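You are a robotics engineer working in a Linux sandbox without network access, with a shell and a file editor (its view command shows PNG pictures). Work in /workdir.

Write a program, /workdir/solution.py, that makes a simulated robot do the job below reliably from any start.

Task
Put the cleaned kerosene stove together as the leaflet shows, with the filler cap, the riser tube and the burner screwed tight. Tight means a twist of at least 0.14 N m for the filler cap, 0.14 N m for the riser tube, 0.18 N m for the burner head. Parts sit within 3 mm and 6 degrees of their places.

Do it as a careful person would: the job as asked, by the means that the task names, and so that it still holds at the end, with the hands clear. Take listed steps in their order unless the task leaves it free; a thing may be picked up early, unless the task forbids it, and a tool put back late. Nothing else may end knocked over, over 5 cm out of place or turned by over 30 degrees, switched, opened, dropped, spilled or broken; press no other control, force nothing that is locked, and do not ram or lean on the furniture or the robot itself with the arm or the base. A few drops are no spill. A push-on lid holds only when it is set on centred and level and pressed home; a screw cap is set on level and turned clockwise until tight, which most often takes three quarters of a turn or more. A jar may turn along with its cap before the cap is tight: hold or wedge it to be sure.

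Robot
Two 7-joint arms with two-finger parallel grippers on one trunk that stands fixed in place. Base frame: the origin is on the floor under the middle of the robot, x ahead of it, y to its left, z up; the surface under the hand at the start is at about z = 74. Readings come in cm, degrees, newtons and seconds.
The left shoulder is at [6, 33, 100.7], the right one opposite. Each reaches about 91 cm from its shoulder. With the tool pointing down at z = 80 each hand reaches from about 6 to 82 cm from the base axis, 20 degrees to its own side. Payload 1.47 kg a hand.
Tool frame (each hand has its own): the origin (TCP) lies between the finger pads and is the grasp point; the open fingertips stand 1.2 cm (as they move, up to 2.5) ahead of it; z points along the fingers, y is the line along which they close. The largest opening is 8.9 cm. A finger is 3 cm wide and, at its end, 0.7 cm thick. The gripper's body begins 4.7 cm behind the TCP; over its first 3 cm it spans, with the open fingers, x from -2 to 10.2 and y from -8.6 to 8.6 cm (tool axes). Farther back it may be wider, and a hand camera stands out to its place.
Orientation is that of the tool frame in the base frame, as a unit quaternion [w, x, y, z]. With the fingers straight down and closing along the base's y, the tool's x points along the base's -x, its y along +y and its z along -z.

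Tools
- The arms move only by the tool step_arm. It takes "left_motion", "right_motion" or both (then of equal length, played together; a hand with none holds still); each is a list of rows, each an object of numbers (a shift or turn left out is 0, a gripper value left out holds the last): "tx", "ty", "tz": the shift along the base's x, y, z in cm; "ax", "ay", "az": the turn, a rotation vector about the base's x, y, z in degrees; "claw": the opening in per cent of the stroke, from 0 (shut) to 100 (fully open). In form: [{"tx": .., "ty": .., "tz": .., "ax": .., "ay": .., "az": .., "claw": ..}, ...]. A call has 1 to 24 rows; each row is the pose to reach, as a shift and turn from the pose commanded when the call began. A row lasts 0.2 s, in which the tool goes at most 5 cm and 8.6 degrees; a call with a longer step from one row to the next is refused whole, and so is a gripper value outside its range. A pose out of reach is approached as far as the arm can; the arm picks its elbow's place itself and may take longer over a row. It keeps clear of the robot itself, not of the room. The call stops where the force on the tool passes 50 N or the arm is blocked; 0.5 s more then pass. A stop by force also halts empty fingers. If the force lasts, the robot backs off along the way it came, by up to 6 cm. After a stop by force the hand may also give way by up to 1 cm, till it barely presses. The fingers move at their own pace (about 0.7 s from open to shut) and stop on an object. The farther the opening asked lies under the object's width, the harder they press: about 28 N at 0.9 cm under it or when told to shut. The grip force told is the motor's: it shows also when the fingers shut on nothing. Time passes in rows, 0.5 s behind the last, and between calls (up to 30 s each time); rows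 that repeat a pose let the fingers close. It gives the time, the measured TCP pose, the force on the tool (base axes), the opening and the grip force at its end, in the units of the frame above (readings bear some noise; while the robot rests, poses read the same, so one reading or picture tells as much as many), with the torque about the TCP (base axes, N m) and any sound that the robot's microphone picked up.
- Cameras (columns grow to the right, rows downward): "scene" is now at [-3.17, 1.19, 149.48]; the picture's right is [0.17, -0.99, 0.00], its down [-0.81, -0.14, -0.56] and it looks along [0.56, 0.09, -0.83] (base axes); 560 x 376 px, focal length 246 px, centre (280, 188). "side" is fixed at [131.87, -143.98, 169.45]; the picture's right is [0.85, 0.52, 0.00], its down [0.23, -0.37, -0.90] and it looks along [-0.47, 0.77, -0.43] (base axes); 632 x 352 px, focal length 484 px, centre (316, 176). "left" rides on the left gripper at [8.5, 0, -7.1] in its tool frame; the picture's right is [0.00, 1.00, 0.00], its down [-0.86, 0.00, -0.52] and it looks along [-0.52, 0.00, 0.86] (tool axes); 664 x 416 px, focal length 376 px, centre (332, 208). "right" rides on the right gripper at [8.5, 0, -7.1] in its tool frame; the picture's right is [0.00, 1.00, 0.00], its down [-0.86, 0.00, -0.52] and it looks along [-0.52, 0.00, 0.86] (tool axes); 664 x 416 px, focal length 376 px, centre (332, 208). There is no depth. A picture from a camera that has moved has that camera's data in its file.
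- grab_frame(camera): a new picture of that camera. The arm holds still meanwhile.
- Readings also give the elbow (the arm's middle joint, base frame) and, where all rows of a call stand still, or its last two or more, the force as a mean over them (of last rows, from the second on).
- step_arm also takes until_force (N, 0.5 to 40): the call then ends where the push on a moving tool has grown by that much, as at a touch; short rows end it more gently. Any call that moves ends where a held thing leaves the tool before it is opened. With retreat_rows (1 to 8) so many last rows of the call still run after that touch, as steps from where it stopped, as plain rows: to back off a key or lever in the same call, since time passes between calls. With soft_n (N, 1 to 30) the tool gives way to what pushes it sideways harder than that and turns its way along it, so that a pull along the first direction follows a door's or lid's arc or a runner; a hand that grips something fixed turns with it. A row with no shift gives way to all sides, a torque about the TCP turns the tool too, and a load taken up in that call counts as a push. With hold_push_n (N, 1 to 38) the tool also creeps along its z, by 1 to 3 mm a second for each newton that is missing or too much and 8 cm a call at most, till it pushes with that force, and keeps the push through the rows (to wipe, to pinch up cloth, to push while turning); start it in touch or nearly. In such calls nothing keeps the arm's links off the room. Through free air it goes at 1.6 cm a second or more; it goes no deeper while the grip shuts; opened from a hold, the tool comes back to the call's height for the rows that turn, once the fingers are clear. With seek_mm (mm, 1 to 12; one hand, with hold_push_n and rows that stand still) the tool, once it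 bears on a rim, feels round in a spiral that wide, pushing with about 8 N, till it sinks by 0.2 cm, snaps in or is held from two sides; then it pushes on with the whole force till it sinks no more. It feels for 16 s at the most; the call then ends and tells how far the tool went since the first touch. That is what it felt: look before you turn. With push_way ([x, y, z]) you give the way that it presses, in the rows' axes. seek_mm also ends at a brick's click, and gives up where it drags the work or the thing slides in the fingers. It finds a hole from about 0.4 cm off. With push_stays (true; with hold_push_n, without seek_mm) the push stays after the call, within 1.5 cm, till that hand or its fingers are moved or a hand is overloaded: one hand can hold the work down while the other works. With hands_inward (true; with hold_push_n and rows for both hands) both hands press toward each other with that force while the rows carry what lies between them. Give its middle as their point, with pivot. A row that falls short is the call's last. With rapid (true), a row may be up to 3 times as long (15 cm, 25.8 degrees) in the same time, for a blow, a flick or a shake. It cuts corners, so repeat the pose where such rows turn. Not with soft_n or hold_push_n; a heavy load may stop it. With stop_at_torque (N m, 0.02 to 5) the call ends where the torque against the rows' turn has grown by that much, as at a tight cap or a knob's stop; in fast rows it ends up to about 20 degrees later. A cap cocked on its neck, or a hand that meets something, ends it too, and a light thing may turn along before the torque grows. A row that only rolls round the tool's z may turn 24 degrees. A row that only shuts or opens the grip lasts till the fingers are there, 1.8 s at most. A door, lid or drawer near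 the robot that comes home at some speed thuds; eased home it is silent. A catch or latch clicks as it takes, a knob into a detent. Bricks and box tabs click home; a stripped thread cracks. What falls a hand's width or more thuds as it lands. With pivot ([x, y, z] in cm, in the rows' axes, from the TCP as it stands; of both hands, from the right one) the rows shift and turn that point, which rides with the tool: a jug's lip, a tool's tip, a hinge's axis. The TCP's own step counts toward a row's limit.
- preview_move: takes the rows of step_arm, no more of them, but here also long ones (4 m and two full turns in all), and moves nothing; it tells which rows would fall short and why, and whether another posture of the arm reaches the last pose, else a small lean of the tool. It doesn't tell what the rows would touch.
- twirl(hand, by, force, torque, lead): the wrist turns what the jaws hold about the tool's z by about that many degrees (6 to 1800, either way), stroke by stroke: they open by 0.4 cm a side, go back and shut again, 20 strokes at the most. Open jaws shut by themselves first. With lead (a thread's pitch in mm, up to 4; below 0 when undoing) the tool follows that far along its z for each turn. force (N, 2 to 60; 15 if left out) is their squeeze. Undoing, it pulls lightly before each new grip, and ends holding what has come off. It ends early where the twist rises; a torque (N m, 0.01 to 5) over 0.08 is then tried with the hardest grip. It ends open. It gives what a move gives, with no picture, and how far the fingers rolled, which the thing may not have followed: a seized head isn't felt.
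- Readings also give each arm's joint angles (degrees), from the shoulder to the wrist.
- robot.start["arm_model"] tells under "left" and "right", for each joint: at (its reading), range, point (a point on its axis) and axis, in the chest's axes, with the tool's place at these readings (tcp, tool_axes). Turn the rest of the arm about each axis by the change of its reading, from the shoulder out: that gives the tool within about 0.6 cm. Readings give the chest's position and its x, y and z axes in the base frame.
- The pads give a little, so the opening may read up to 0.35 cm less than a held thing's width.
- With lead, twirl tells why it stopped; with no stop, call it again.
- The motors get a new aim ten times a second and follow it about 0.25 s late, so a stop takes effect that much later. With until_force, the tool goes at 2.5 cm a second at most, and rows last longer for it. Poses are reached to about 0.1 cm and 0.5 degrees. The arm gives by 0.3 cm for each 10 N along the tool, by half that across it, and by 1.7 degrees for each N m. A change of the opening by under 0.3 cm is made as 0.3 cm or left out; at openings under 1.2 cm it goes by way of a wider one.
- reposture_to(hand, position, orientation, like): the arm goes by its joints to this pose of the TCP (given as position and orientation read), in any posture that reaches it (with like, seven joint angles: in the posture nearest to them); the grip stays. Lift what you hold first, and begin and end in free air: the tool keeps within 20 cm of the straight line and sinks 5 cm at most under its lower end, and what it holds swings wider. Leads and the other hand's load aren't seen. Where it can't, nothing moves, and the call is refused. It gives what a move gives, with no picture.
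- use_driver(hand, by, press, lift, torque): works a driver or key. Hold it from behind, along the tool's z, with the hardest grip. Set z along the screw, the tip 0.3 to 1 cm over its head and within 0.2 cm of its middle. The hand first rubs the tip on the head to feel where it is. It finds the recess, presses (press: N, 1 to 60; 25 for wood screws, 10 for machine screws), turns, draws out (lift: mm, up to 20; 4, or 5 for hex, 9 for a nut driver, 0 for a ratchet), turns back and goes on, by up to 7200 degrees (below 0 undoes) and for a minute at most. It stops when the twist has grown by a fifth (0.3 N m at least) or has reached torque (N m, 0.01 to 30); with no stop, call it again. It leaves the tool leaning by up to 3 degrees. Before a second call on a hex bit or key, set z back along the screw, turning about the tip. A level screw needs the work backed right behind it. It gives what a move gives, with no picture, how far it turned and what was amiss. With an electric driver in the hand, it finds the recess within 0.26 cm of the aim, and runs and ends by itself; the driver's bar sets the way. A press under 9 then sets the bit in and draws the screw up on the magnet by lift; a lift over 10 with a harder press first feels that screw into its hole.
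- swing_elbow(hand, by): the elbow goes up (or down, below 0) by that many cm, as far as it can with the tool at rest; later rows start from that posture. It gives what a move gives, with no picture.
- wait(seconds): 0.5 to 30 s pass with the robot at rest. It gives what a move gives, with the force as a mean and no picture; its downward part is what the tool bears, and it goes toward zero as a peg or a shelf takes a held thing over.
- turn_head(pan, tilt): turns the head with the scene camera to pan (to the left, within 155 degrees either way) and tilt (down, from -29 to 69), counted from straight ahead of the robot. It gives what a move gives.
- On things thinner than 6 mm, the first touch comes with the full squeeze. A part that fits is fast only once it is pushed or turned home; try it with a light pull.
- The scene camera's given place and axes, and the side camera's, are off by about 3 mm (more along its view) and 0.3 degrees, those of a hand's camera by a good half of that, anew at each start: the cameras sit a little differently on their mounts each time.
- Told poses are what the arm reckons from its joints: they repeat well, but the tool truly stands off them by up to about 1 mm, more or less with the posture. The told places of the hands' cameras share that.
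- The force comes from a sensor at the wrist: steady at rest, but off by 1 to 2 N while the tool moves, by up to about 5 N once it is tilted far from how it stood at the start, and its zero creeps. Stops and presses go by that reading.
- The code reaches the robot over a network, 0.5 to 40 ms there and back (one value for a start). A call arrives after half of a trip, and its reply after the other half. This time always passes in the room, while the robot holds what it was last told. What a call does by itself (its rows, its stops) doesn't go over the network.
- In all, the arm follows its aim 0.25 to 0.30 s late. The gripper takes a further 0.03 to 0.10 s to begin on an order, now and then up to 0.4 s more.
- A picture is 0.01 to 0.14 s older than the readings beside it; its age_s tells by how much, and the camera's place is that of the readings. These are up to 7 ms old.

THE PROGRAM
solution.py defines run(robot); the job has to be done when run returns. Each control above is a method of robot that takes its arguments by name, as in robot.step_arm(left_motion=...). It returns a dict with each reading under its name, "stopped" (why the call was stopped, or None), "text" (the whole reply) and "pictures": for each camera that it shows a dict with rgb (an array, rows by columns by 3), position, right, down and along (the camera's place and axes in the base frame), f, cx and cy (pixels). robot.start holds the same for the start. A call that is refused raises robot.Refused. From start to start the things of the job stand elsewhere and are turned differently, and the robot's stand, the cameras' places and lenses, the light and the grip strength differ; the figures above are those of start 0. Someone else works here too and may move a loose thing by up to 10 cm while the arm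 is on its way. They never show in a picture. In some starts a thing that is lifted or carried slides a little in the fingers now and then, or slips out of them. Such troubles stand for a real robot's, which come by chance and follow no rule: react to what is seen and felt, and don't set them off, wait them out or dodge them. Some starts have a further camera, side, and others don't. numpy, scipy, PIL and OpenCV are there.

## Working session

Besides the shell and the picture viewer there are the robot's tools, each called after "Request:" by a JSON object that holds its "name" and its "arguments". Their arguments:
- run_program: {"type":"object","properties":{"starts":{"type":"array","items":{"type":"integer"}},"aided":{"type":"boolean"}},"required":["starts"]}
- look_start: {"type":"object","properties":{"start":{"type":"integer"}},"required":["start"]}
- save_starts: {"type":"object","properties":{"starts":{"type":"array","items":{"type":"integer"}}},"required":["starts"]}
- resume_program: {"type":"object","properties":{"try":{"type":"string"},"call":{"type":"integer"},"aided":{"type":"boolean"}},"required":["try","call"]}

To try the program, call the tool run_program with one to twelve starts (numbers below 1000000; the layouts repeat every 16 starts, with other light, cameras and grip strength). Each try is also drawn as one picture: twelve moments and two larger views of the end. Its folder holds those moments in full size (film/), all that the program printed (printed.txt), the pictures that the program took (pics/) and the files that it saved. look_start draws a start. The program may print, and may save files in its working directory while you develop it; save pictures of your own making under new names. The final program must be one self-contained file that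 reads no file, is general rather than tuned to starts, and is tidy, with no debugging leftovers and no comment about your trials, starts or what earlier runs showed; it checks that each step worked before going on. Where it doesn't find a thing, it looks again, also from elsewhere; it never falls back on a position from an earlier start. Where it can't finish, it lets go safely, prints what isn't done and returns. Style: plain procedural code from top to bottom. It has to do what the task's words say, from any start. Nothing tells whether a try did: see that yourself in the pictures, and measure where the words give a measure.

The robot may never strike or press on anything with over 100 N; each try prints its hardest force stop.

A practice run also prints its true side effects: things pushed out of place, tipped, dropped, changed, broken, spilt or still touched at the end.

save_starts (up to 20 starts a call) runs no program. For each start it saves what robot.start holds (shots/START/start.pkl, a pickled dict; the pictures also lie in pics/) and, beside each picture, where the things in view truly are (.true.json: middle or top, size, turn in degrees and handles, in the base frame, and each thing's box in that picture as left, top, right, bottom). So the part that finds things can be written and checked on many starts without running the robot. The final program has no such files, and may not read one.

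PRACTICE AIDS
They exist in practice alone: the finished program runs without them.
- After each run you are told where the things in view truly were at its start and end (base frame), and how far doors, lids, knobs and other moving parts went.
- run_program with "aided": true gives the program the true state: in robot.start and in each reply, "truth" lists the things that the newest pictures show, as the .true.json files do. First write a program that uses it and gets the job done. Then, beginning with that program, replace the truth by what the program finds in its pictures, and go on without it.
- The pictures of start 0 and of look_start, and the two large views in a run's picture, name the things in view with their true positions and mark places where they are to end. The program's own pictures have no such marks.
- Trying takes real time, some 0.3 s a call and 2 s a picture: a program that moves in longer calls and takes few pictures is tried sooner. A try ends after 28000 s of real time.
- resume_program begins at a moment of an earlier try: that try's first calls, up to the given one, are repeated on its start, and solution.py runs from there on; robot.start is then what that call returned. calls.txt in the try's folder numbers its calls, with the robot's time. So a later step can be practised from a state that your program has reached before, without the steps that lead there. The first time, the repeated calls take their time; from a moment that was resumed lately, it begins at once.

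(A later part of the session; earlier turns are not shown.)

```bash
cd /workdir; ls; wc -l src/*.py; cat src/50_travel.py
```

```text
dev
pics
runs
shots
solution.py
src
start0
tmp
    19 src/00_head.py
   104 src/10_geom.py
   109 src/20_shapes.py
   142 src/30_fit.py
   237 src/35_search.py
   158 src/40_arms.py
    40 src/45_camera.py
   257 src/50_travel.py
   220 src/55_survey.py
   140 src/57_fallen.py
   325 src/60_grasp.py
   233 src/70_mount.py
    65 src/80_run.py
  2049 total
# -------------------------------------------------------------------- travel

NOTHING = np.array([[500.0, 0, 0]])
PARKED = {'left': pointing_down(-90, (24, 52, 112)), 'right': pointing_down(90, (24, -52, 112))}
SWEEPS = np.array([0.5, 0.5, 0.4, 0.4, 0.2, 0.2, 0.1])   # how far a degree of each joint counts
MARGINS = np.array([0.1, 0.1, 0.15, 0.15, 0.4, 0.4, 0.8, 0.8, 0.8, 1.2])


def hand_points(T, opening):
    boxes = [np.mgrid[tuple(slice(a, b, 1j * (2 + (b - a) // 1.5)) for a, b in zip(*corners))] for corners in hand_boxes(opening)]
    return apply(T, np.vstack([grid.reshape(3, -1).T for grid in boxes]))


def arm_points(hand, q, opening):
    """Points on the hand and the arm for the joint angles q."""
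    T, _, joints = forward(hand, q)
    line = np.vstack([np.linspace(joints[a], joints[b], n) for a, b, n in ((1, 3, 7), (3, 4, 10), (4, 6, 4))] +
                     [np.linspace(joints[1], joints[1] - 25 * Z, 6)])
    ball = [6 * unit(d) for d in np.mgrid[-1:2, -1:2, -1:2].reshape(3, -1).T]
    return np.r_[hand_points(T, opening), (line[:, None] + ball).reshape(-1, 3)]


def things(*but):
    """Points on all that is on the table, but for the named things."""
    but = [*but, *(STATE[hand]['load'] for hand in HANDS)]
    return np.vstack([STATE['clutter']] + [apply(T, POINTS[kind(name)]) for name, T in POSES.items() if name not in but])


def obstacles(hand):
    """Points on what the hand must keep clear of: the things, the other arm and its load."""
    beside, name = other(hand), STATE[other(hand)]['load']
    load = apply(tool(beside) @ STATE[beside]['grip'], POINTS[kind(name)]) if name else NOTHING
    return np.r_[things(), arm_points(beside, reading(beside, 'joint angles'), gap(beside)), load]


def surroundings(hand, *but):
    """A search tree of what the hand must keep clear of once the other one is parked, but for the named things."""
    return cKDTree(np.r_[things(*but), arm_points(other(hand), posture(other(hand), PARKED[other(hand)]), STROKE)])


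def clearance(T, opening, points):
    """How far the hand at T is from the points and the table, beyond a margin for each of its parts."""
    boxes = hand_boxes(opening)
    own = apply(np.linalg.inv(T), points)
    own = own[(np.abs(own - [0, 0, -12]) < [14, 13, 19]).all(1), None]
    apart = np.maximum(boxes[:, 0] - own, own - boxes[:, 1]).max(2).min(0, initial=4)
    above = T[2, 3] + np.minimum(boxes[:, 0] * T[2, :3], boxes[:, 1] * T[2, :3]).sum(1) - TABLE
    return (np.minimum(apart, above) - MARGINS).min()


def arm_clearance(hand, q, tree):
    """How far the forearm and the wrist are from the things, the table and the other shoulder's column."""
    T, _, joints = forward(hand, q)
    forearm = np.r_[np.linspace(joints[3], joints[4], 8), np.linspace(joints[4], joints[6], 3)]
    away = np.r_[forearm, apply(T, np.outer([0, -10, -20, -28], Z))] - SHOULDERS[other(hand)]
    column = np.linalg.norm(away - np.clip(away[:, 2:], -25, 9) * Z, axis=1).min()
    return min(tree.query(forearm, distance_upper_bound=20)[0].min() - 7, forearm[:, 2].min() - TABLE - 7, column - 20)


def mishaps(hand, T):
    """How often the hand has failed to get to a pose like T."""
    return sum(distance(T, P)[0] < 6.5 and distance(T, P)[1] < 20 for P in STATE[hand]['missed'])


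def slack(name):
    """How far a part may slide in the fingers."""
    return 4.0 if name in LEGS else 1.0


def room_at(hand, T, opening, tree, sliding=False):
    """The clearance of the hand and its load, if asked also after a slide."""
    room, name = clearance(T, opening, tree.data), STATE[hand]['load']
    if name:
        points = apply(T @ STATE[hand]['grip'], POINTS[kind(name)][::4])
        points = np.r_[points, points - slack(name) * Z] if sliding else points
        room = min(room, tree.query(points, distance_upper_bound=4)[0].min(), points[:, 2].min() - TABLE)
    return room


def ease(hand, T, openings, tree):
    """How well the hand can work at T, with room around and above it and the wrist far from its stops.

    None if it cannot.
    """
    if angle(T[:3, 2], -Z) > 82:
        return None
    room = min(clearance(T, opening, tree.data) for opening in openings)
    q = posture(hand, T) if room > 0 else None
    if q is None or arm_clearance(hand, q, tree) < 1:
        return None
    back = T @ shift(0, 0, -5)
    if posture(hand, back) is None or min(clearance(shift(0, 0, up) @ back, max(openings), tree.data) for up in (0, 5, 12)) < 0.9:
        return None
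    rolled, stretched = (q[6] / 220) ** 4, (np.linalg.norm(T[:3, 3] - SHOULDERS[hand]) / 110) ** 4
    folded, straight_wrist = (max(q[3] - 155, 0) / 25) ** 2, max(30 - abs(q[5]), 0) / 60
    return min(room, 0.3) - rolled - stretched - folded - straight_wrist - (angle(T[:3, 2], -Z) / 120) ** 2 - 0.5 * mishaps(hand, T)


def room_between(hand, a, b, tree):
    """The least clearance of the arm, the hand and its load on the way between two postures; it gives up under 0.8.

    A way that swings wide or low, or tips the load about, has none, because the robot would not take it.
    """
    steps = np.linspace(0, 1, int(np.abs(b - a) @ SWEEPS) + 2)
    A, B = forward(hand, a)[0], forward(hand, b)[0]
    line, least = np.linspace(A[:3, 3], B[:3, 3], 30), 9
    for share in np.concatenate([steps[k::4] for k in (2, 0, 1, 3)]):
        q = a + share * (b - a)
        T = forward(hand, q)[0]
        if np.linalg.norm(line - T[:3, 3], axis=1).min() > 18 or T[2, 3] < line[:, 2].min() - 4:
            return 0
        if STATE[hand]['load'] and angle(A[2, :3], T[2, :3]) + angle(T[2, :3], B[2, :3]) > angle(A[2, :3], B[2, :3]) + 35:
            return 0
        least = min(least, room_at(hand, T, gap(hand), tree, True), arm_clearance(hand, q, tree))
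        if least < 0.8:
            break
    return least


def exits(hand, T, opening, tree, q=None):
    """Poses straight above T, and from a tight spot also aslant, as far as there is room and reach.

    Each comes with its posture, which follows on from q if that is given.
    """
    found, room = [], room_at(hand, T, opening, tree)
    aslant = [-T[:3, 2]] + [unit(rot(Z, a) @ X + 0.5 * Z) for a in range(0, 360, 60)]
    for way, lengths in [(Z, (0, 3, 6, 10, 15, 21, 28, 36))] + [(way, (1.5, 3, 5, 8)) for way in aslant]:
        for length in lengths:
            P = shift(length * way) @ T
            there = posture(hand, P) if q is None else inverse(hand, P, q, 0, 0) if length else q
            if there is None or room_at(hand, P, opening, tree) < min(room, 0.5) - 0.2:
                break
            found.append((P, there))
        if way is Z and room >= 0.8 and len(found) >= 3:
            break
    return found


def detours(hand, A, B):
    """Lists of (pose, posture) to pass between A and B: none, one aside, or two with the fingers down to unwind the wrist."""
    halfway, across = between(A, B, 0.5), unit(np.cross(B[:3, 3] - A[:3, 3], Z))
    poses = [shift(across * aside + Z * up) @ P for P in ([halfway, upright(halfway)] if halfway[2, 2] > -0.95 else [halfway])
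             for aside in (0, 10, -10, 20, -20) for up in (4, 12, 20, 28)]
    found = [[]] + [[(P, q)] for P in poses for q in [posture(hand, P)] if q is not None]
    for up in (8, 18) if STATE[hand]['load'] and max(A[2, 2], B[2, 2]) > -0.95 else ():
        ends = ([shift(0, 0, up) @ upright(T) @ turn(Z, roll) for roll in (0, 50, -50)] for T in (A, B))
        firsts, seconds = ([(P, q) for P in some for q in [posture(hand, P)] if q is not None] for some in ends)
        found += [[first, second] for first in firsts for second in seconds]
    return found


def roundabout(hand, rises, falls, tree):
    """A way from one of the rises to one of the falls, through postures picked at random in free air; None if there is none."""
    chance, stops = np.random.default_rng(), rises + falls
    for R in Rotation.random(600, random_state=chance).as_matrix():
        P = frame(R, chance.uniform([22, -30, 98], [60, 30, 122]) + Y * SHOULDERS[hand] / 2)
        q = posture(hand, P) if R[2, 2] < -0.2 and room_at(hand, P, gap(hand), tree, True) > 2.2 else None
        if q is not None and q[3] < 155:
            stops.append((P, q))
    angles = np.array([q for _, q in stops])
    lengths, free = (np.abs(angles[:, None] - angles) @ SWEEPS + 5) ** 1.3, set()
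    for _ in range(300):
        totals, before, _ = dijkstra(lengths, indices=range(len(rises)), min_only=True, return_predecessors=True)
        way = [len(rises) + np.argmin(totals[len(rises):][:len(falls)])]
        while before[way[0]] >= 0:
            way.insert(0, before[way[0]])
        for i, j in zip(way, way[1:]):
            if (i, j) not in free and room_between(hand, angles[i], angles[j], tree) < 1.2:
                lengths[i, j] = np.inf
                break
            free.add((i, j))
        else:
            return [stops[k] for k in way] if len(way) > 1 else None
    return None


def clear_ways(hand, T, opening, tree, lowest):
    """Yields ways to T that go up, across, perhaps by a detour, and down, as lists of (pose, posture).

    They begin and end at the two lowest heights or above, as far as the arm reaches.
    """
    start = tool(hand)
    ends = exits(hand, start, gap(hand), tree, reading(hand, 'joint angles')), exits(hand, T, opening, tree)
    rises, falls = ([end for end in some if end[0][2, 3] > z - 0.5] or some[-1:] for some, z in zip(ends, lowest))
    ways = [[a, *detour, b] for detour in detours(hand, start, T) for a in rises for b in falls]
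    lengths = [np.linalg.norm(np.diff([start[:3, 3], *(P[:3, 3] for P, _ in way), T[:3, 3]], axis=0), axis=1).sum() + 6 * len(way)
               for way in ways]
    rooms, narrow = {}, []
    for k in np.argsort(lengths):
        while narrow and lengths[k] > lengths[narrow[0]] + 30:
            yield ways[narrow.pop(0)]
        room = 9
        for a, b in zip(ways[k], ways[k][1:]):
            if room >= 0.8 and (id(a), id(b)) not in rooms:
                rooms[id(a), id(b)] = room_between(hand, a[1], b[1], tree)
            room = min(room, rooms.get((id(a), id(b)), 0))
        if room >= 2:
            yield ways[k]
        elif room >= 0.8:
            narrow.append(k)
    yield from (ways[k] for k in narrow)
    yield roundabout(hand, rises, falls, tree) if falls else None


def jump(hand, T, q, splits=3):
    """Takes the arm by its joints to T, in shorter stages if the robot refuses. Returns whether it got there."""
    told = np.linalg.inv(STATE[hand]['bias']) @ T
    try:
        call('reposture_to', hand=hand, position=told[:3, 3].tolist(), like=q.tolist(),
             orientation=np.roll(Rotation.from_matrix(told[:3, :3]).as_quat(), 1).tolist())
    except STATE['robot'].Refused:
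        halfway = (reading(hand, 'joint angles') + q) / 2
        return splits > 0 and jump(hand, forward(hand, halfway)[0], halfway, splits - 1) and jump(hand, T, q, splits - 1)
    STATE[hand]['sent'] = told
    return distance(tool(hand), T)[0] < 1


def glide(hand, T, tree):
    """Takes the tool straight to T, if there is room and reach and it need not turn far. Returns whether it got there."""
    start = tool(hand)
    room = min(room_at(hand, between(start, T, share), gap(hand), tree, True) for share in np.linspace(0, 1, 40))
    if room < 0.8 or distance(start, T)[1] > 50:
        return False
    way = [row(T[:3, 3] - start[:3, 3], rotvec(T[:3, :3] @ start[:3, :3].T))]
    return 'fall short' not in STATE['robot'].preview_move(**{hand + '_motion': way})['text'] and not move(hand, T)


def go(hand, T, opening=None):
    """Takes the tool to T over or round what is in the way, and sets the opening before it comes down."""
    tree, heights = cKDTree(obstacles(hand)), np.array([tool(hand)[2, 3], T[2, 3]])
    for higher, skipped in (((0, 0), 0), ((3, 3), 0), ((6, 6), 0), ((10, 10), 0), ((10, 15), 3), ((0, 0), 6), ((0, 0), 20)):
        way = next(islice(clear_ways(hand, T, opening or gap(hand), tree, heights + higher), skipped, None), None)
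        if way is None:
            ways_out = [P for P, _ in exits(hand, tool(hand), gap(hand), tree, reading(hand, 'joint angles'))]
            move(hand, max(ways_out, key=lambda P: room_at(hand, P, gap(hand), tree)))
            continue
        if distance(tool(hand), way[0][0])[0] > 0.3:
            move(hand, way[0][0])
        if all(jump(hand, P, q) or glide(hand, P, tree) for P, q in way[1:]):
            if opening and abs(opening - gap(hand)) > 0.15:
                set_gap(hand, opening)
            if distance(tool(hand), T)[0] < 0.3 or not move(hand, T):
                return
            break
    STATE[hand]['missed'].append(T)
    raise Trouble('the %s hand did not get through' % hand)


def park(hand):
    if distance(tool(hand), PARKED[hand])[0] > 3:
        go(hand, PARKED[hand])


def engage(hand):
    """Makes room for the hand by putting the other one aside."""
    park(other(hand))
    STATE['engaged'] = hand
```

```bash
cd /workdir; cat src/60_grasp.py
```

```text
# ------------------------------------------------------------------ grasping

# Grips: the width, the height of the grip's middle, how far the fingertips reach beyond it,
# and by how much the tool may lean off the part's axis.
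GRIPS = {'filler cap': [(2.86, 0.95, 0.5, (0,)), (2.86, 0.9, 0.3, (30, 45, 60, 75)), (2.86, 0.45, 0.15, (115, 130, 145))],
         'pump plunger': [(2.38, 6.45, 1.0, (0, 20, 40)), (2.38, 6.45, 0.25, (60, 75, 90, 115, 140))],
         'riser tube': [(2.64, 1.1, 0.65, (0,)), (2.64, 1.15, 0.4, (35, 65, 75, 90)), (2.64, 1.15, 0.1, (45, 55))],
         'spirit cup': [(5.38, 0.7, 0.45, (0,)), (5.38, 0.9, 0.3, (35, 50)), (5.38, 0.25, 0.15, (130, 145, 153))],
         'burner head': [(4.18, 4.15, 0.5, (0,)), (5.36, 3.35, 0.9, (20, 35, 50, 65, 90, 150)), (5.36, 3.1, 0.45, (115, 125, 135))],
         'flame ring': [(4.98, 1.1, 0.6, (0,)), (4.98, 1.2, 0.25, (20, 35, 50))],
         'flame cap': [(2.36, 1.75, 0.4, (0,)), (3.38, 1.1, 0.3, (30, 50, 65, 90, 125, 150))],
         'leg': [(0.48, 15.5, 1.9, (0, 20, 35)),
                 *((width, height, reach, leans) for height in (10, 6.5, 3, 13.5)
                   for width, reach, leans in ((0.98, 0.1, (90,)), (0.98, -0.97, (55, 125)), (0.48, 0.3, (90,)), (0.48, -0.7, (55, 125))))],
         'pan ring': [(2.7, 0.55, 1.0, (0,)), (2.7, 0.55, 0.35, (0,))]}
PROBES = [(0, 0), (0, 0.08), (0, -0.08), (0.28, 0), (-0.28, 0), (0, 0.16), (0, -0.16), (0.28, 0.1), (-0.28, -0.1),
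          (0.28, -0.1), (-0.28, 0.1), (0.55, 0), (-0.55, 0), (0, 0.25), (0, -0.25)]


def grasp(name, grip, lean, roll=0):
    """A tool pose in the part's frame: rolled about the part's axis and leaning off it about the jaws' line."""
    width, height, reach, _ = grip
    return (shift(0, 7.54 * (name == 'pan ring'), height) @ turn(Z, roll) @ turn(X, 180) @ turn(Y, lean)
            @ shift(0, 0, reach - fingertip(width)))


def grasps(name):
    """All grasps of a part as (awkwardness, tool pose, width), the easiest first.

    A grasp is awkward as far as it leans, or if it hides a leg's arm from the camera.
    A small part may also be taken by its ends, or with the edges of the fingers.
    """
    found = []
    for grip in GRIPS[kind(name)]:
        rolls = (0, 180) if name == 'pan ring' else (0,) if name in PROFILES else (0, 180) if grip[0] < 0.6 else (90, 270)
        found += [(abs(lean) + 100 * (name in LEGS and roll == 180 and abs(lean) < 45), grasp(name, grip, lean, roll), grip[0])
                  for lean in sorted({side * lean for lean in grip[3] for side in (1, -1)}) for roll in rolls]
    if name in SMALL:
        length, (_, plain, width) = 2 * middle(name)[2], found[0]
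        found += [(90, shift(0, 0, length / 2) @ turn(X, 90) @ shift(0, 0, 0.4 - fingertip(length)), length)]
        found += [(160, plain @ shift(aside, 0, 0), width) for aside in (0.9, -0.9)]
    return sorted(found, key=lambda f: f[0])


def alike(name, P):
    """The poses that differ from P only by a roll of a round part, and are worth trying."""
    if name not in PROFILES:
        return [P]
    level = frame(rot(Z, heading(P[:3, 2])) @ rot(Y, angle(P[:3, 2], Z)), P[:3, 3])
    return [level @ turn(Z, roll) for roll in range(0, 360, 15)]


def way_out(P):
    """The direction in which a part at P is lifted."""
    return P[:3, 2] if P[2, 2] > 0.7 else Z


def can_lift(hand, T, way, width, tree):
    return (all(clearance(shift(length * way) @ T, width, tree.data) > least for length, least in ((2, 0), (4, 0.3), (6, 0.8), (9, 0.8)))
            and posture(hand, shift(8.7 * way) @ T) is not None)


def ways_to_hold(hand, name, P, G, width, tree, spares):
    """The ways in which the jaws can shut or open on a part at P with the grasp G, as (ease, pose, opening), the best first."""
    for spare in spares:
        ways = [(ease(hand, Q @ G, (width + spare, width), tree), Q) for Q in alike(name, P)]
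        ways = [(merit + 0.1 * spare, Q, width + spare) for merit, Q in ways
                if merit is not None and can_lift(hand, Q @ G, way_out(P), width, tree)]
        if ways:
            return sorted(ways, key=lambda way: -way[0])
    return []


def workable(name, P, choices, trees, spares=(2.0, 1.4, 0.9, 0.6)):
    """Those of the choices (hand, number of the grasp) that work on a part at P, each with its ways."""
    every = grasps(name)
    found = {(hand, k): ways_to_hold(hand, name, P, *every[k][1:], trees[hand], spares) for hand, k in choices}
    return {choice: ways for choice, ways in found.items() if ways}


def sideways(name, G):
    """Whether the grasp G is one for a lying leg."""
    return name in LEGS and G[2, 2] > -0.7


def top_grasps(name, hand, goal, tree):
    """The numbers of the plain grasps at a leg's top with which the hand can put it at goal."""
    return [k for _, k in workable(name, goal, [(hand, k) for k in range(5)], {hand: tree}, [0.8])]


def endings(name, goal, choices, trees):
    """The options that put a part at goal. A leg that is held from the side, square and low, gets there by the other hand."""
    every = grasps(name)
    found = workable(name, goal, [(hand, k) for hand, k in choices if not sideways(name, every[k][1])], trees, [0.8])
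    low = [(hand, k) for hand, k in choices if name in LEGS and abs(every[k][1][2, 2]) < 0.1 and every[k][1][2, 3] < 11]
    for hand in HANDS if low else ():
        if top_grasps(name, hand, goal, trees[hand]):
            found.update({(giver, k): [(every[k][1][2, 3] / 30 - 0.8,)] for giver, k in low if giver != hand})
    return found


def best_plan(name, takes, puts):
    """The best of the options that serve both to take a part and to put it; its merit is -9 if there is none."""
    plans = [{'merit': -9}]
    for hand, k in sorted(takes.keys() & puts.keys()):
        (awkward, G, width), (merit, P, opening), ways = grasps(name)[k], takes[hand, k][0], puts[hand, k]
        plans.append({'merit': merit + ways[0][0] + 0.02 * min(len(ways), 5) - awkward / 300 - 0.3 * STATE['tried'][name, hand, k],
                      'hand': hand, 'number': k, 'pose': P, 'grasp': G, 'width': width, 'opening': opening})
    return max(plans, key=lambda plan: plan['merit'])


def free_spots(name, cloud):
    """A few spots with even ground and room for the part, amid the things that stand on the table."""
    corners = np.vstack([apply(POSES[thing], SHAPES[thing]['V'])[:, :2] for thing in ('tank', *PLATES)])
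    spots = TOP[Delaunay(corners).find_simplex(TOP) >= 0][::3]
    size = 3 if name in LEGS else np.ptp(SHAPES[name]['V'], axis=0).max() / 2 + 0.5
    rim = np.array([rot(Z, a) @ X * size for a in range(0, 360, 30)])
    even = np.ptp(ground(np.c_[spots, 0 * spots[:, 0]][:, None] + rim), axis=1) == 0
    room = cloud.query(spots)[0]
    merit = np.minimum(room, 10) - np.linalg.norm(spots - centre_of(name)[:2], axis=1) / 20
    chosen = []
    for i in np.argsort(-merit):
        if even[i] and room[i] > size + 0.5 and all(np.linalg.norm(spots[i] - spot) > 7 for spot in chosen):
            chosen.append(spots[i])
    return chosen[:5]


def places_to_lay(name):
    """Poses in which the part can be set down for a while, the most upright first."""
    points = things(name)
    cloud = cKDTree(points[points[:, 2] > TABLE + PLATE + 0.3, :2])
    spots = free_spots(name, cloud)
    steady = rests('leg')[:2] if name in LEGS else [rest for rest in rests(name) if rest[2, 2] > -0.6]
    places = [laid(name, spot, rot(Z, yaw) @ rest) for rest in steady for spot in spots
              for yaw in range(0, 360, 360 if rest[2, 2] > 0.99 else 45)]
    slots = [POSES['rack'] @ slot for leg, slot in zip(LEGS, RACK_SLOTS) if leg == name]
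    return [P for P in places if cloud.query(apply(P, POINTS[kind(name)])[:, :2])[0].min() > 0.8] + slots


def stopovers(name, places, takes, finals, trees):
    """Yields (merit, plan, place) for the places where the part can be laid and then be taken better, or is at least more upright."""
    for place in places:
        plan = best_plan(name, takes, workable(name, place, takes, trees, [0.8]))
        if plan['merit'] > -5:
            then = best_plan(name, workable(name, place, finals, trees, [1.4]), finals)
            if then['merit'] > -5 or place[2, 2] > POSES[name][2, 2] + 0.4:
                yield plan['merit'] + then['merit'] + place[2, 2], plan, place


def route(name, goal):
    """A plan that brings the part to goal, or else to a place where it is laid down and taken anew.

    Returns the plan and that place, if there is one. If the hand cannot get low enough, the place is just above the ground.
    """
    trees = {hand: surroundings(hand, name) for hand in HANDS}
    for most, good in ((0, 0.6), (180, -5)):
        choices = [(hand, k) for hand in HANDS for k, (awkward, _, _) in enumerate(grasps(name)) if awkward <= most]
        takes = workable(name, POSES[name], choices, trees)
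        plan = best_plan(name, takes, endings(name, goal, takes, trees))
        if plan['merit'] > good:
            return plan, None
    finals = endings(name, goal, choices, trees)
    for above in (0, 0.35):
        routes = list(islice(stopovers(name, [shift(0, 0, above) @ P for P in places_to_lay(name)], takes, finals, trees), 12))
        if routes:
            return max(routes, key=lambda way: way[0])[1:]
    raise Trouble('there is no way to take the %s' % name)


def take(name, plan):
    """Picks a part up, or takes it from the other hand, after a last look at it from just before the grasp."""
    hand, P, G, width = plan['hand'], plan['pose'], plan['grasp'], plan['width']
    go(hand, P @ G @ shift(0, 0, -5), min(plan['opening'] + 1, STROKE))
    view = look(hand)
    spread = [0.15, 0.15, 0.15, 0.7, 0.7, 0.01 if name in PROFILES else 1]
    T, support = polish(name, P, among(name, [view]), 0.25 * view['T'][:3, :2].T, spread, (7, 4, 2.5, 2))
    log('  last look', round(support, 2), T[:3, 3] - P[:3, 3], round(distance(T, P)[1], 1))
    if support < 0.2:
        raise Trouble('the %s is no longer where it was seen' % name)
    move(hand, T @ G @ shift(0, 0, -3.5), opening=plan['opening'])
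    deeper = 0.3 * sideways(name, G)   # a lying leg is so flat that the fingertips must touch the ground
    move(hand, T @ G @ shift(0, 0, deeper), 1.0, until_force=4)
    reached = distance(tool(hand), T @ G @ shift(0, 0, deeper / 2))[0] < 0.3
    if reached:
        set_gap(hand, max(width - 1.0, 0))
    log('took', name, reached, gap(hand), width, (np.linalg.inv(T @ G) @ tool(hand))[:3, 3])
    if not reached or abs(gap(hand) - width) > 0.4:
        set_gap(hand, plan['opening'])
        move(hand, T @ G @ shift(0, 0, -5))
        raise Trouble('the fingers missed the %s' % name)
    grip = np.linalg.inv(tool(hand)) @ T
    grip[1, 3] -= apply(grip @ G, [0, 0, 2])[1]
    STATE[hand].update({'load': name, 'grip': grip, 'held at': gap(hand)})
    STATE['taken'].add(name)
    if STATE[other(hand)]['load'] == name:
        let_go(other(hand))
    move(hand, shift(6 * way_out(T)) @ tool(hand))


def in_hand(hand, view):
    """Measures how the load sits in the fingers, where it may have slid or swung."""
    name, grip = STATE[hand]['load'], STATE[hand]['grip']
    shape = SHAPES[kind(name)]
    seen = {**view, 'T': STATE[hand]['mount'], 'hiders': [(hider, np.eye(4)) for hider, _ in view['hiders'][:2]]}
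    pads = shift(0, 0, fingertip(gap(hand)) - 0.7)
    own = {**shape, 'V': apply(np.linalg.inv(pads) @ grip, shape['V']), 'N': shape['N'] @ grip[:3, :3].T}
    down = -view['tool'][2, :3] * [1, 0, 1]
    step = min(10, 50 / np.ptp(own['V'], axis=0).max())
    slides = np.arange(0, slack(name) + 0.1, 0.5)
    starts = [shift(down * slide) @ pads @ turn(Y, step * k) for k in (0, 1, -1, 2, -2) for slide in slides]
    spread = [0.12, 0.05, 0.3, 1, 0.5, 1] if name in LEGS else [0.12, 0.05, 0.12, 4 if name == 'pan ring' else 1, 3, 1]
    T, support = best_fit(own, starts, [seen], spread, (8, 4, 2.5, 2), len(slides))
    log('in hand', round(support, 2), T[:3, 3] - pads[:3, 3], rotvec(T[:3, :3]))
    STATE[hand]['grip'] = T @ np.linalg.inv(pads) @ grip
    view['hiders'][2] = (shape, view['tool'] @ STATE[hand]['grip'])
    if wrong_way_round(name, STATE[hand]['grip'], [seen]):
        STATE[hand]['grip'] = reversed_cap(STATE[hand]['grip'])
        raise Trouble('the %s is the wrong way round' % name)
    return support


def carry_to(hand, P):
    """The tool pose that puts the load at P."""
    return P @ np.linalg.inv(STATE[hand]['grip'])


def ways_to_put(hand, goal):
    name, G = STATE[hand]['load'], np.linalg.inv(STATE[hand]['grip'])
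    return [way[1] for way in ways_to_hold(hand, name, goal, G, gap(hand) + 0.1, surroundings(hand), [0.7])]


def let_go(hand):
    name = STATE[hand]['load']
    POSES[name], STATE[hand]['load'] = tool(hand) @ STATE[hand]['grip'], None
    set_gap(hand, gap(hand) + 0.9)
    move(hand, tool(hand) @ shift(0, 0, -5))


def hand_over(hand):
    """Holds a leg, which it has by the side, aslant in free air for the other hand to take by the top. Returns that hand."""
    name, taker, tree, meetings = STATE[hand]['load'], other(hand), cKDTree(things()), []
    _, G, width = grasps(name)[min(top_grasps(name, taker, seat(name), surroundings(taker)), default=0)]
    for x, y, z, yaw, roll in np.mgrid[38:55:8, -20:21:10, 86:101:7, 0:360:30, 0:360:90].reshape(5, -1).T:
        P = frame(rot(Z, yaw) @ rot(Y, 45) @ rot(Z, roll), (x, y, z)) @ shift(0, 0, -10)
        T = carry_to(hand, P)
        giving = ease(hand, T, [3], tree) if angle(T[:3, 2], -Z) < 60 and room_at(hand, T, 3, tree, True) > 2.2 else None
        if giving is not None:
            taking = ease(taker, P @ G, (width + 3, width), cKDTree(np.r_[tree.data, arm_points(hand, posture(hand, T), 3)]))
            if taking is not None:
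                meetings.append((giving + taking - z / 200, T))
    if not meetings:
        raise Trouble('there is no room to hand the %s over' % name)
    engage(hand)
    log('meeting', len(meetings), round(max(m[0] for m in meetings), 2))
    go(hand, max(meetings, key=lambda meeting: meeting[0])[1])
    in_hand(hand, look(hand))
    take(name, {'hand': taker, 'pose': tool(hand) @ STATE[hand]['grip'], 'grasp': G, 'width': width, 'opening': width + 2})
    return taker


def load_from(hand, goal):
    """Where the load is, in the goal's frame."""
    return (np.linalg.inv(goal) @ tool(hand) @ STATE[hand]['grip'])[:3, 3]


def lower(hand, goal, force, beyond):
    """Lowers the load along the goal's axis till it meets the force or is so far beyond. Returns its height above the goal."""
    move(hand, carry_to(hand, goal @ shift(0, 0, -beyond)), 0.4, until_force=force)
    log('  lowered', round(load_from(hand, goal)[2], 2))
    return load_from(hand, goal)[2]


def probe(hand, goal, entry):
    """Lowers a long part into its hole, trying a little aside as long as it meets the rim. Returns whether it went in.

    A part that meets no bottom has gone past the hole.
    """
    for dx, dy in PROBES:
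        aside = goal @ shift(dx, dy, 0)
        move(hand, carry_to(hand, aside @ shift(0, 0, max(load_from(hand, goal)[2], entry) + 0.4)))
        height = lower(hand, aside, 3, 1.2)
        if 0.6 < height < entry - 0.3:
            height = lower(hand, aside, 8, 1.2)
        if height < entry - 1:
            return -1 < height < entry - 2
    return False


def feel(hand, goal):
    """Lowers a round part onto its seat, feeling round for the way in if it meets the rim. Returns whether it went in."""
    beyond = 0.15 if STATE[hand]['load'] == 'pan ring' else 0.6
    move(hand, carry_to(hand, goal @ shift(0, 0, load_from(hand, goal)[2])))
    if lower(hand, goal, 7, beyond) > 0.22:
        play(hand, [row()] * 4, hold_push_n=9, seek_mm=4, push_way=(-goal[:3, 2]).tolist())
        log('seek', load_from(hand, goal))
    x, y, height = load_from(hand, goal)
    return height <= 0.22 or lower(hand, goal @ shift(x, y, 0), 7, beyond) <= 0.22


def insert(hand, goal, entry):
    """Brings the load straight down to the goal, which it begins to enter at the height entry, and lets go."""
    name = STATE[hand]['load']
    above = carry_to(hand, goal @ shift(0, 0, entry + slack(name) + 1))
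    if np.linalg.norm(load_from(hand, goal)[:2]) > 2 or distance(tool(hand), above)[1] > 10:
        go(hand, above)
    if not (probe(hand, goal, entry) if entry > 2 else feel(hand, goal)):
        move(hand, shift(goal[:3, 2] * (entry + 2)) @ tool(hand))
        raise Trouble('the %s did not go in' % name)
    let_go(hand)


def lay_down(hand, places):
    """Sets the load down gently at the first of the places that the hand can reach."""
    name = STATE[hand]['load']
    engage(hand)
    for place in places:
        for P in ways_to_put(hand, shift(0, 0, 0.35) @ place)[:1]:
            in_rack = name in LEGS and P[2, 2] > 0.9
            go(hand, carry_to(hand, shift(0, 0, 8 if in_rack else 4) @ P))
            in_hand(hand, look(hand))
            if in_rack:
                return insert(hand, place, 3)
            move(hand, carry_to(hand, shift(0, 0, -1.3) @ P), 0.4, until_force=3)
            return let_go(hand)
    raise Trouble('there is no place to lay the %s down' % name)
```

```bash
cd /workdir; cat src/70_mount.py src/80_run.py
```

```text
# ------------------------------------------------------------------ mounting

ORDER = ('filler cap', 'pump plunger', 'riser tube', 'spirit cup', 'burner head', 'flame ring', 'flame cap', *LEGS, 'pan ring')
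RISER = CENTRE_NECK @ shift(0, 0, 0.05)
BURNER = RISER @ shift(0, 0, 3.68)
# For each part: its place in the tank's frame, how far above that it first meets what takes it,
# and how far above that it comes to rest when it is only set on.
SEATS = {'filler cap': (FILLER_NECK, 1.0, 0.52), 'pump plunger': (PUMP_MOUTH @ shift(0, 0, -3.96), 3.96, 0),
         'riser tube': (RISER, 0.95, 0.48), 'spirit cup': (RISER @ shift(0, 0, 3.4), 1.29, 0),
         'burner head': (BURNER, 1.01, 0.42), 'flame ring': (BURNER @ shift(0, 0, 3.48), 1.4, 0),
         'flame cap': (BURNER @ shift(0, 0, 4.2), 0.7, 0), 'pan ring': (shift(0, 0, 19.22), 1.41, 0),
         **{name: (place @ shift(0, 0, -3.5), 3.5, 0) for name, place in zip(LEGS, SOCKETS)}}
TWISTS = {'filler cap': 0.14, 'riser tube': 0.14, 'burner head': 0.18}
PITCH = 0.15


def seat(name):
    return POSES['tank'] @ SEATS[name][0]


def rest_on_seat(name):
    return seat(name) @ shift(0, 0, SEATS[name][2])


def lookout(hand, name, P, rolls):
    """A tool pose that holds the load above P, turned by one of the rolls, with the seat in view; None if there is none."""
    entry, rest = SEATS[name][1:]
    hover = entry - rest + np.clip(0.8 + 1.6 * np.abs(SHAPES[kind(name)]['V'][:, 1]).max(), slack(name) + 1, 5.5)
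    tree = cKDTree(obstacles(hand))
    for ahead, back in ((0, 0), (0, 3), (4, 6), (-4, 6), (8, 9), (-8, 9)):
        for roll in rolls:
            T = carry_to(hand, P @ turn(Z, roll) @ shift(0, 0, hover)) @ shift(ahead, 0, -back)
            x, y, depth = apply(np.linalg.inv(T @ STATE[hand]['mount']) @ seat(name), [0, 0, entry])
            if abs(x) < 0.7 * depth and abs(y) < 0.42 * depth and room_at(hand, T, gap(hand), tree) > 0.9 and not mishaps(hand, T):
                q = posture(hand, T)
                if q is not None and arm_clearance(hand, q, tree) > 1:
                    return T
    return None


def aim(hand, name):
    """Hovers over the seat and looks at it and the load from two sides. Returns the pose at which the load will rest."""
    for _ in range(3):
        engage(hand)
        ways, views = ways_to_put(hand, rest_on_seat(name)), []
        for rolls in ((70, -70, 45, -45, 25, -25), (0,)) if ways else ():
            T = lookout(hand, name, ways[0], rolls)
            if T is not None:
                go(hand, T)
                views.append(look(hand))
                if in_hand(hand, views[-1]) < 0.22:
                    raise Trouble('the %s is not seen in the fingers' % name)
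        if not views:
            raise Trouble('the %s cannot be brought to its place as it is held' % name)
        place = np.linalg.inv(POSES['tank']) @ ways[0]
        if find_stove(views):
            return POSES['tank'] @ place
        seek_stove()
    raise Trouble('the place of the %s was not found' % name)


def put(hand, name):
    """Sets the load onto its seat and lets go."""
    goal = aim(hand, name)
    insert(hand, goal, SEATS[name][1] - SEATS[name][2])
    POSES[name] = goal
    STATE['mounted'].append(name)


def inspect(name, views):
    """Checks by sight that a part sits straight and centred on its seat. Returns how high above it."""
    place = np.linalg.inv(POSES['tank']) @ POSES[name]
    if not find_stove(views, name):
        seek_stove()
        raise Trouble('the stove has been moved')
    expected = POSES['tank'] @ place
    POSES[name], support = refit(name, expected, views)
    off = np.linalg.inv(seat(name)) @ POSES[name]
    askew = angle(off[:3, 2], Z) if name in PROFILES else distance(off, np.eye(4))[1]
    log('CHECK', name, round(support, 2), off[:3, 3], round(askew, 1))
    centred = np.linalg.norm(off[:2, 3]) < (0.2 if name == 'pan ring' else 0.32)
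    raised = off[2, 3] - SEATS[name][2]
    if support < (0.38 if name in LEGS else 0.25) or not centred or raised > 0.3 or askew > (5.5 if raised > 0 else 9):
        STATE['mounted'].remove(name)
        raise Trouble('the %s does not sit in its place' % name)
    if name in PROFILES:
        POSES[name] = expected
    return off[2, 3]


def holds(hand, tree):
    """The ways to hold the tank by a leg's socket or by the empty pump tube, as (ease, tool pose, width)."""
    ways = []
    for roll in (0, 180):
        for lean in (5, 15, 25, 35, 50, 65):
            tip = shift(0.6 - 1.544 * np.cos(np.radians(lean)), 0, -1.7) @ turn(Y, -lean) @ turn(X, 180) @ turn(Z, roll)
            ways += [(place @ tip @ shift(0, 0, -fingertip(1.2)), 1.2) for place in SOCKETS]
    if 'pump plunger' not in STATE['mounted']:
        ways += [(PUMP_MOUTH @ grasp('tank', (2.14, -0.9, 0.7, ()), lean, roll), 2.14)
                 for lean in (-40, 0, 40) for roll in range(0, 360, 45)]
    ways = [(ease(hand, POSES['tank'] @ T, (width + 1.8, width + 0.5), tree), POSES['tank'] @ T, width) for T, width in ways]
    return [way for way in ways if way[0] is not None]


def plan_turning(name):
    """Chooses the hand that turns a part, its first grasp, how far it can turn, and how the other hand holds the tank."""
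    grip, tree, plans = GRIPS[name][0], cKDTree(things(name)), []
    turned = [grasp(name, grip, 0, -roll) for roll in range(0, 360, 15)]
    for hand in HANDS:
        merits = [ease(hand, seat(name) @ G, (grip[0] + 0.9, grip[0]), tree) for G in turned]
        usable = [(k, seat(name) @ G, posture(hand, seat(name) @ G)) for k, G in enumerate(turned) if merits[k] is not None]
        for merit, hold, width in holds(other(hand), tree):
            arm, scores = cKDTree(arm_points(other(hand), posture(other(hand), hold), width + 1.8)), np.full(len(turned), -9.0)
            for k, T, q in usable:
                room = min(arm_clearance(hand, q, arm), *(clearance(shift(0, 0, up) @ T, grip[0] + 2, arm.data) for up in (0, 6, 14)))
                scores[k] = merits[k] + 0.1 * min(room, 3) if room > 1.2 else -9
            for steps in (12, 10, 8, 6, 4):
                least = np.min([np.roll(scores, -k) for k in range(steps + 1)], 0)
                plans.append((merit + least.max() + steps / 20, hand, turned[np.argmax(least)], 15 * steps, hold, width))
    best = max(plans, key=lambda plan: plan[0], default=[-9])
    if best[0] < -5:
        raise Trouble('the tank cannot be held while the %s is turned' % name)
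    log('turning', round(best[0], 2), best[1], round(heading((seat(name) @ best[2])[:3, 0])), best[3], best[4][:3, 3], best[4][:3, 2], best[5])
    return best[1:]


def hold_tank(hand, T, width):
    """Shuts the hand on the tank at T, after a look at the tank from close by."""
    engage(hand)
    own = np.linalg.inv(POSES['tank']) @ T
    go(hand, T @ shift(0, 0, -5), width + 4)
    if not find_stove([look(hand)]):
        seek_stove()
        raise Trouble('the stove has been moved')
    T = POSES['tank'] @ own
    move(hand, T @ shift(0, 0, -3), opening=width + 1.8)
    STATE[hand]['holds tank'] = True
    move(hand, T, 1.0, until_force=4)
    set_gap(hand, width - 0.9)
    if abs(gap(hand) - width) > 0.4:
        raise Trouble('the fingers missed the tank')


def release_tank(hand):
    set_gap(hand, gap(hand) + 1.8)
    move(hand, tool(hand) @ shift(0, 0, -5))
    STATE[hand]['holds tank'] = False


def twist(hand):
    return reading(hand, 'wrist_torque')[2]


def roll_tool(hand, degrees, pace, **options):
    """Rolls the tool about its own z at pace degrees a row; clockwise from above. Returns why it was stopped, or None."""
    shares = np.linspace(0, 1, int(abs(degrees) / pace) + 2)[1:]
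    return play(hand, [row(spin=tool(hand)[:3, 2] * degrees * share) for share in shares], **options)['stopped']


def stroke(hand, span, pace, wanted):
    """Turns what the jaws hold clockwise by span, or till it resists with the wanted twist.

    Returns how far it went and the twist that it met.
    """
    start, zero, felt = tool(hand), twist(hand), [0.0]
    resisted = roll_tool(hand, span, pace, stop_at_torque=0.1)
    while resisted and distance(start, tool(hand))[1] < span + 5 and np.mean(felt[-2:]) < wanted and felt[-1] < 1.15 * wanted:
        play(hand, [row(spin=(0, 0, -2))] * 2)
        felt.append(twist(hand) - zero)
        resisted = len(felt) < 20 and max(felt[-3:]) > 0.05
    log('   twist', np.array(felt[1:]))
    return distance(start, tool(hand))[1], max(np.mean(felt[-2:]), felt[-1] / 1.15)


def tighten(name):
    """Screws a part that sits on its stud tight, stroke by stroke, while the other hand holds the tank."""
    hand, G, span, *hold = plan_turning(name)
    width, wanted, views, met = GRIPS[name][0][0], 1.4 * TWISTS[name], [], [0]
    hold_tank(other(hand), *hold)
    for aside in (-min(span, 90), 0):
        go(hand, seat(name) @ shift(0, 0, 6) @ turn(Z, aside) @ G, width + 2)
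        views.append(look(hand))
    inspect(name, views)
    height = (np.linalg.inv(seat(name)) @ POSES[name])[2, 3]
    move(hand, seat(name) @ shift(0, 0, height + 2) @ G, opening=width + 0.9)
    while height > -0.5 and len(met) < 30 and met[-1] < wanted and sum(felt > 1.1 * TWISTS[name] for felt in met) < 3:
        move(hand, seat(name) @ shift(0, 0, max(height, 0)) @ G)
        set_gap(hand, width - 1)
        if abs(gap(hand) - width) > 0.4:
            break
        free = height - PITCH * span / 360 > SEATS[name][2] - 0.36
        turned, felt = stroke(hand, span if free else min(span, 135), 20 if free else 6, wanted)
        height, met = height - PITCH * turned / 360, met + [felt]
        POSES[name] = seat(name) @ shift(0, 0, max(height, 0))
        set_gap(hand, width + 0.9)
        if felt < wanted:
            roll_tool(hand, -turned, 22)
    set_gap(hand, width + 0.9)
    move(hand, shift(0, 0, 6) @ tool(hand))
    engage(other(hand))
    release_tank(other(hand))
    log('tightened', name, np.array(met), 'height', round(height, 2))
    if max(met) < 1.1 * TWISTS[name]:
        raise Trouble('the %s is not tight' % name)
    POSES[name] = seat(name)


def pick_up(name):
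    """Finds a part and takes it so that it can be put in its place, if need be after setting it down anew."""
    for _ in range(4):
        sight(name)
        plan, place = route(name, rest_on_seat(name))
        log('plan', plan['hand'], round(plan['merit'], 2), plan['width'], round(plan['opening'], 1), 'tilt', round(angle((plan['pose'] @ plan['grasp'])[:3, 2], -Z)), 'lean', grasps(name)[plan['number']][0], place is not None)
        STATE['tried'][name, plan['hand'], plan['number']] += 1
        engage(plan['hand'])
        take(name, plan)
        if place is None:
            return plan['hand']
        lay_down(plan['hand'], [place] + places_to_lay(name))
    raise Trouble('the %s could not be turned the right way up' % name)


def mount(name):
    """Takes a part, from wherever it is, to its place on the stove, fixes it there and checks it."""
    if name not in STATE['mounted']:
        hand = next((hand for hand in HANDS if STATE[hand]['load'] == name), None) or pick_up(name)
        put(hand_over(hand) if sideways(name, STATE[hand]['grip']) else hand, name)
        checkpoint('put ' + name)
    if name in TWISTS:
        tighten(name)
    if inspect(name, look_at(name)) > 0.3:
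        raise Trouble('the %s is not home' % name)
    checkpoint('done ' + name)
# ------------------------------------------------------------------- the job


def free_hands():
    """Lays down what the hands hold and lets go of the tank."""
    for hand in HANDS:
        if STATE[hand]['holds tank']:
            park(other(hand))
            release_tank(hand)
        if STATE[hand]['load']:
            lay_down(hand, places_to_lay(STATE[hand]['load']))


def persist(step, *arguments, tries=7):
    """Does a step, again and again if there is trouble. Returns the last trouble, or None once it has worked.

    A fit or a search that has nothing to go by ends in a ValueError or an IndexError.
    """
    for attempt in range(tries):
        try:
            if attempt % 3 == 0 or any(STATE[hand]['holds tank'] for hand in HANDS):
                free_hands()
            step(*arguments)
            return None
        except (Trouble, STATE['robot'].Refused, ValueError, IndexError) as trouble:
            print('Trouble: %s.' % trouble)
            log('TROUBLE', trouble)
            last = trouble
    return last


def assemble(left):
    """Mounts the parts in order and strikes each off the list. A leg that will not go on may wait for the other legs."""
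    postponed = set()
    while left:
        name = left[0]
        if not persist(mount, name):
            left.remove(name)
        elif name in LEGS and left[1] in LEGS and name not in postponed:
            postponed.add(name)
            left.insert(-1, left.pop(0))
        else:
            return


def clear_hands():
    free_hands()
    for hand in HANDS:
        park(hand)


def run(robot):
    STATE.update(robot=robot, now=robot.start, clutter=NOTHING, surveys=0, engaged='right',
                 mounted=[], taken=set(), fallen={}, lost=set(), tried=Counter())
    for hand in HANDS:
        STATE[hand] = {'bias': np.eye(4), 'mount': TOLD_MOUNT[hand], 'sent': told_pose(hand), 'missed': [],
                       'load': None, 'holds tank': False}
    for hand in HANDS:
        move(hand, shift(0, 0, max(0, 108 - tool(hand)[2, 3])) @ tool(hand))
    left = list(ORDER)
    if not persist(survey, tries=4):
        checkpoint('surveyed')
        assemble(left)
    persist(clear_hands, tries=3)
    print('Not done: %s.' % ', '.join(left) if left else 'The stove is put together.')
```

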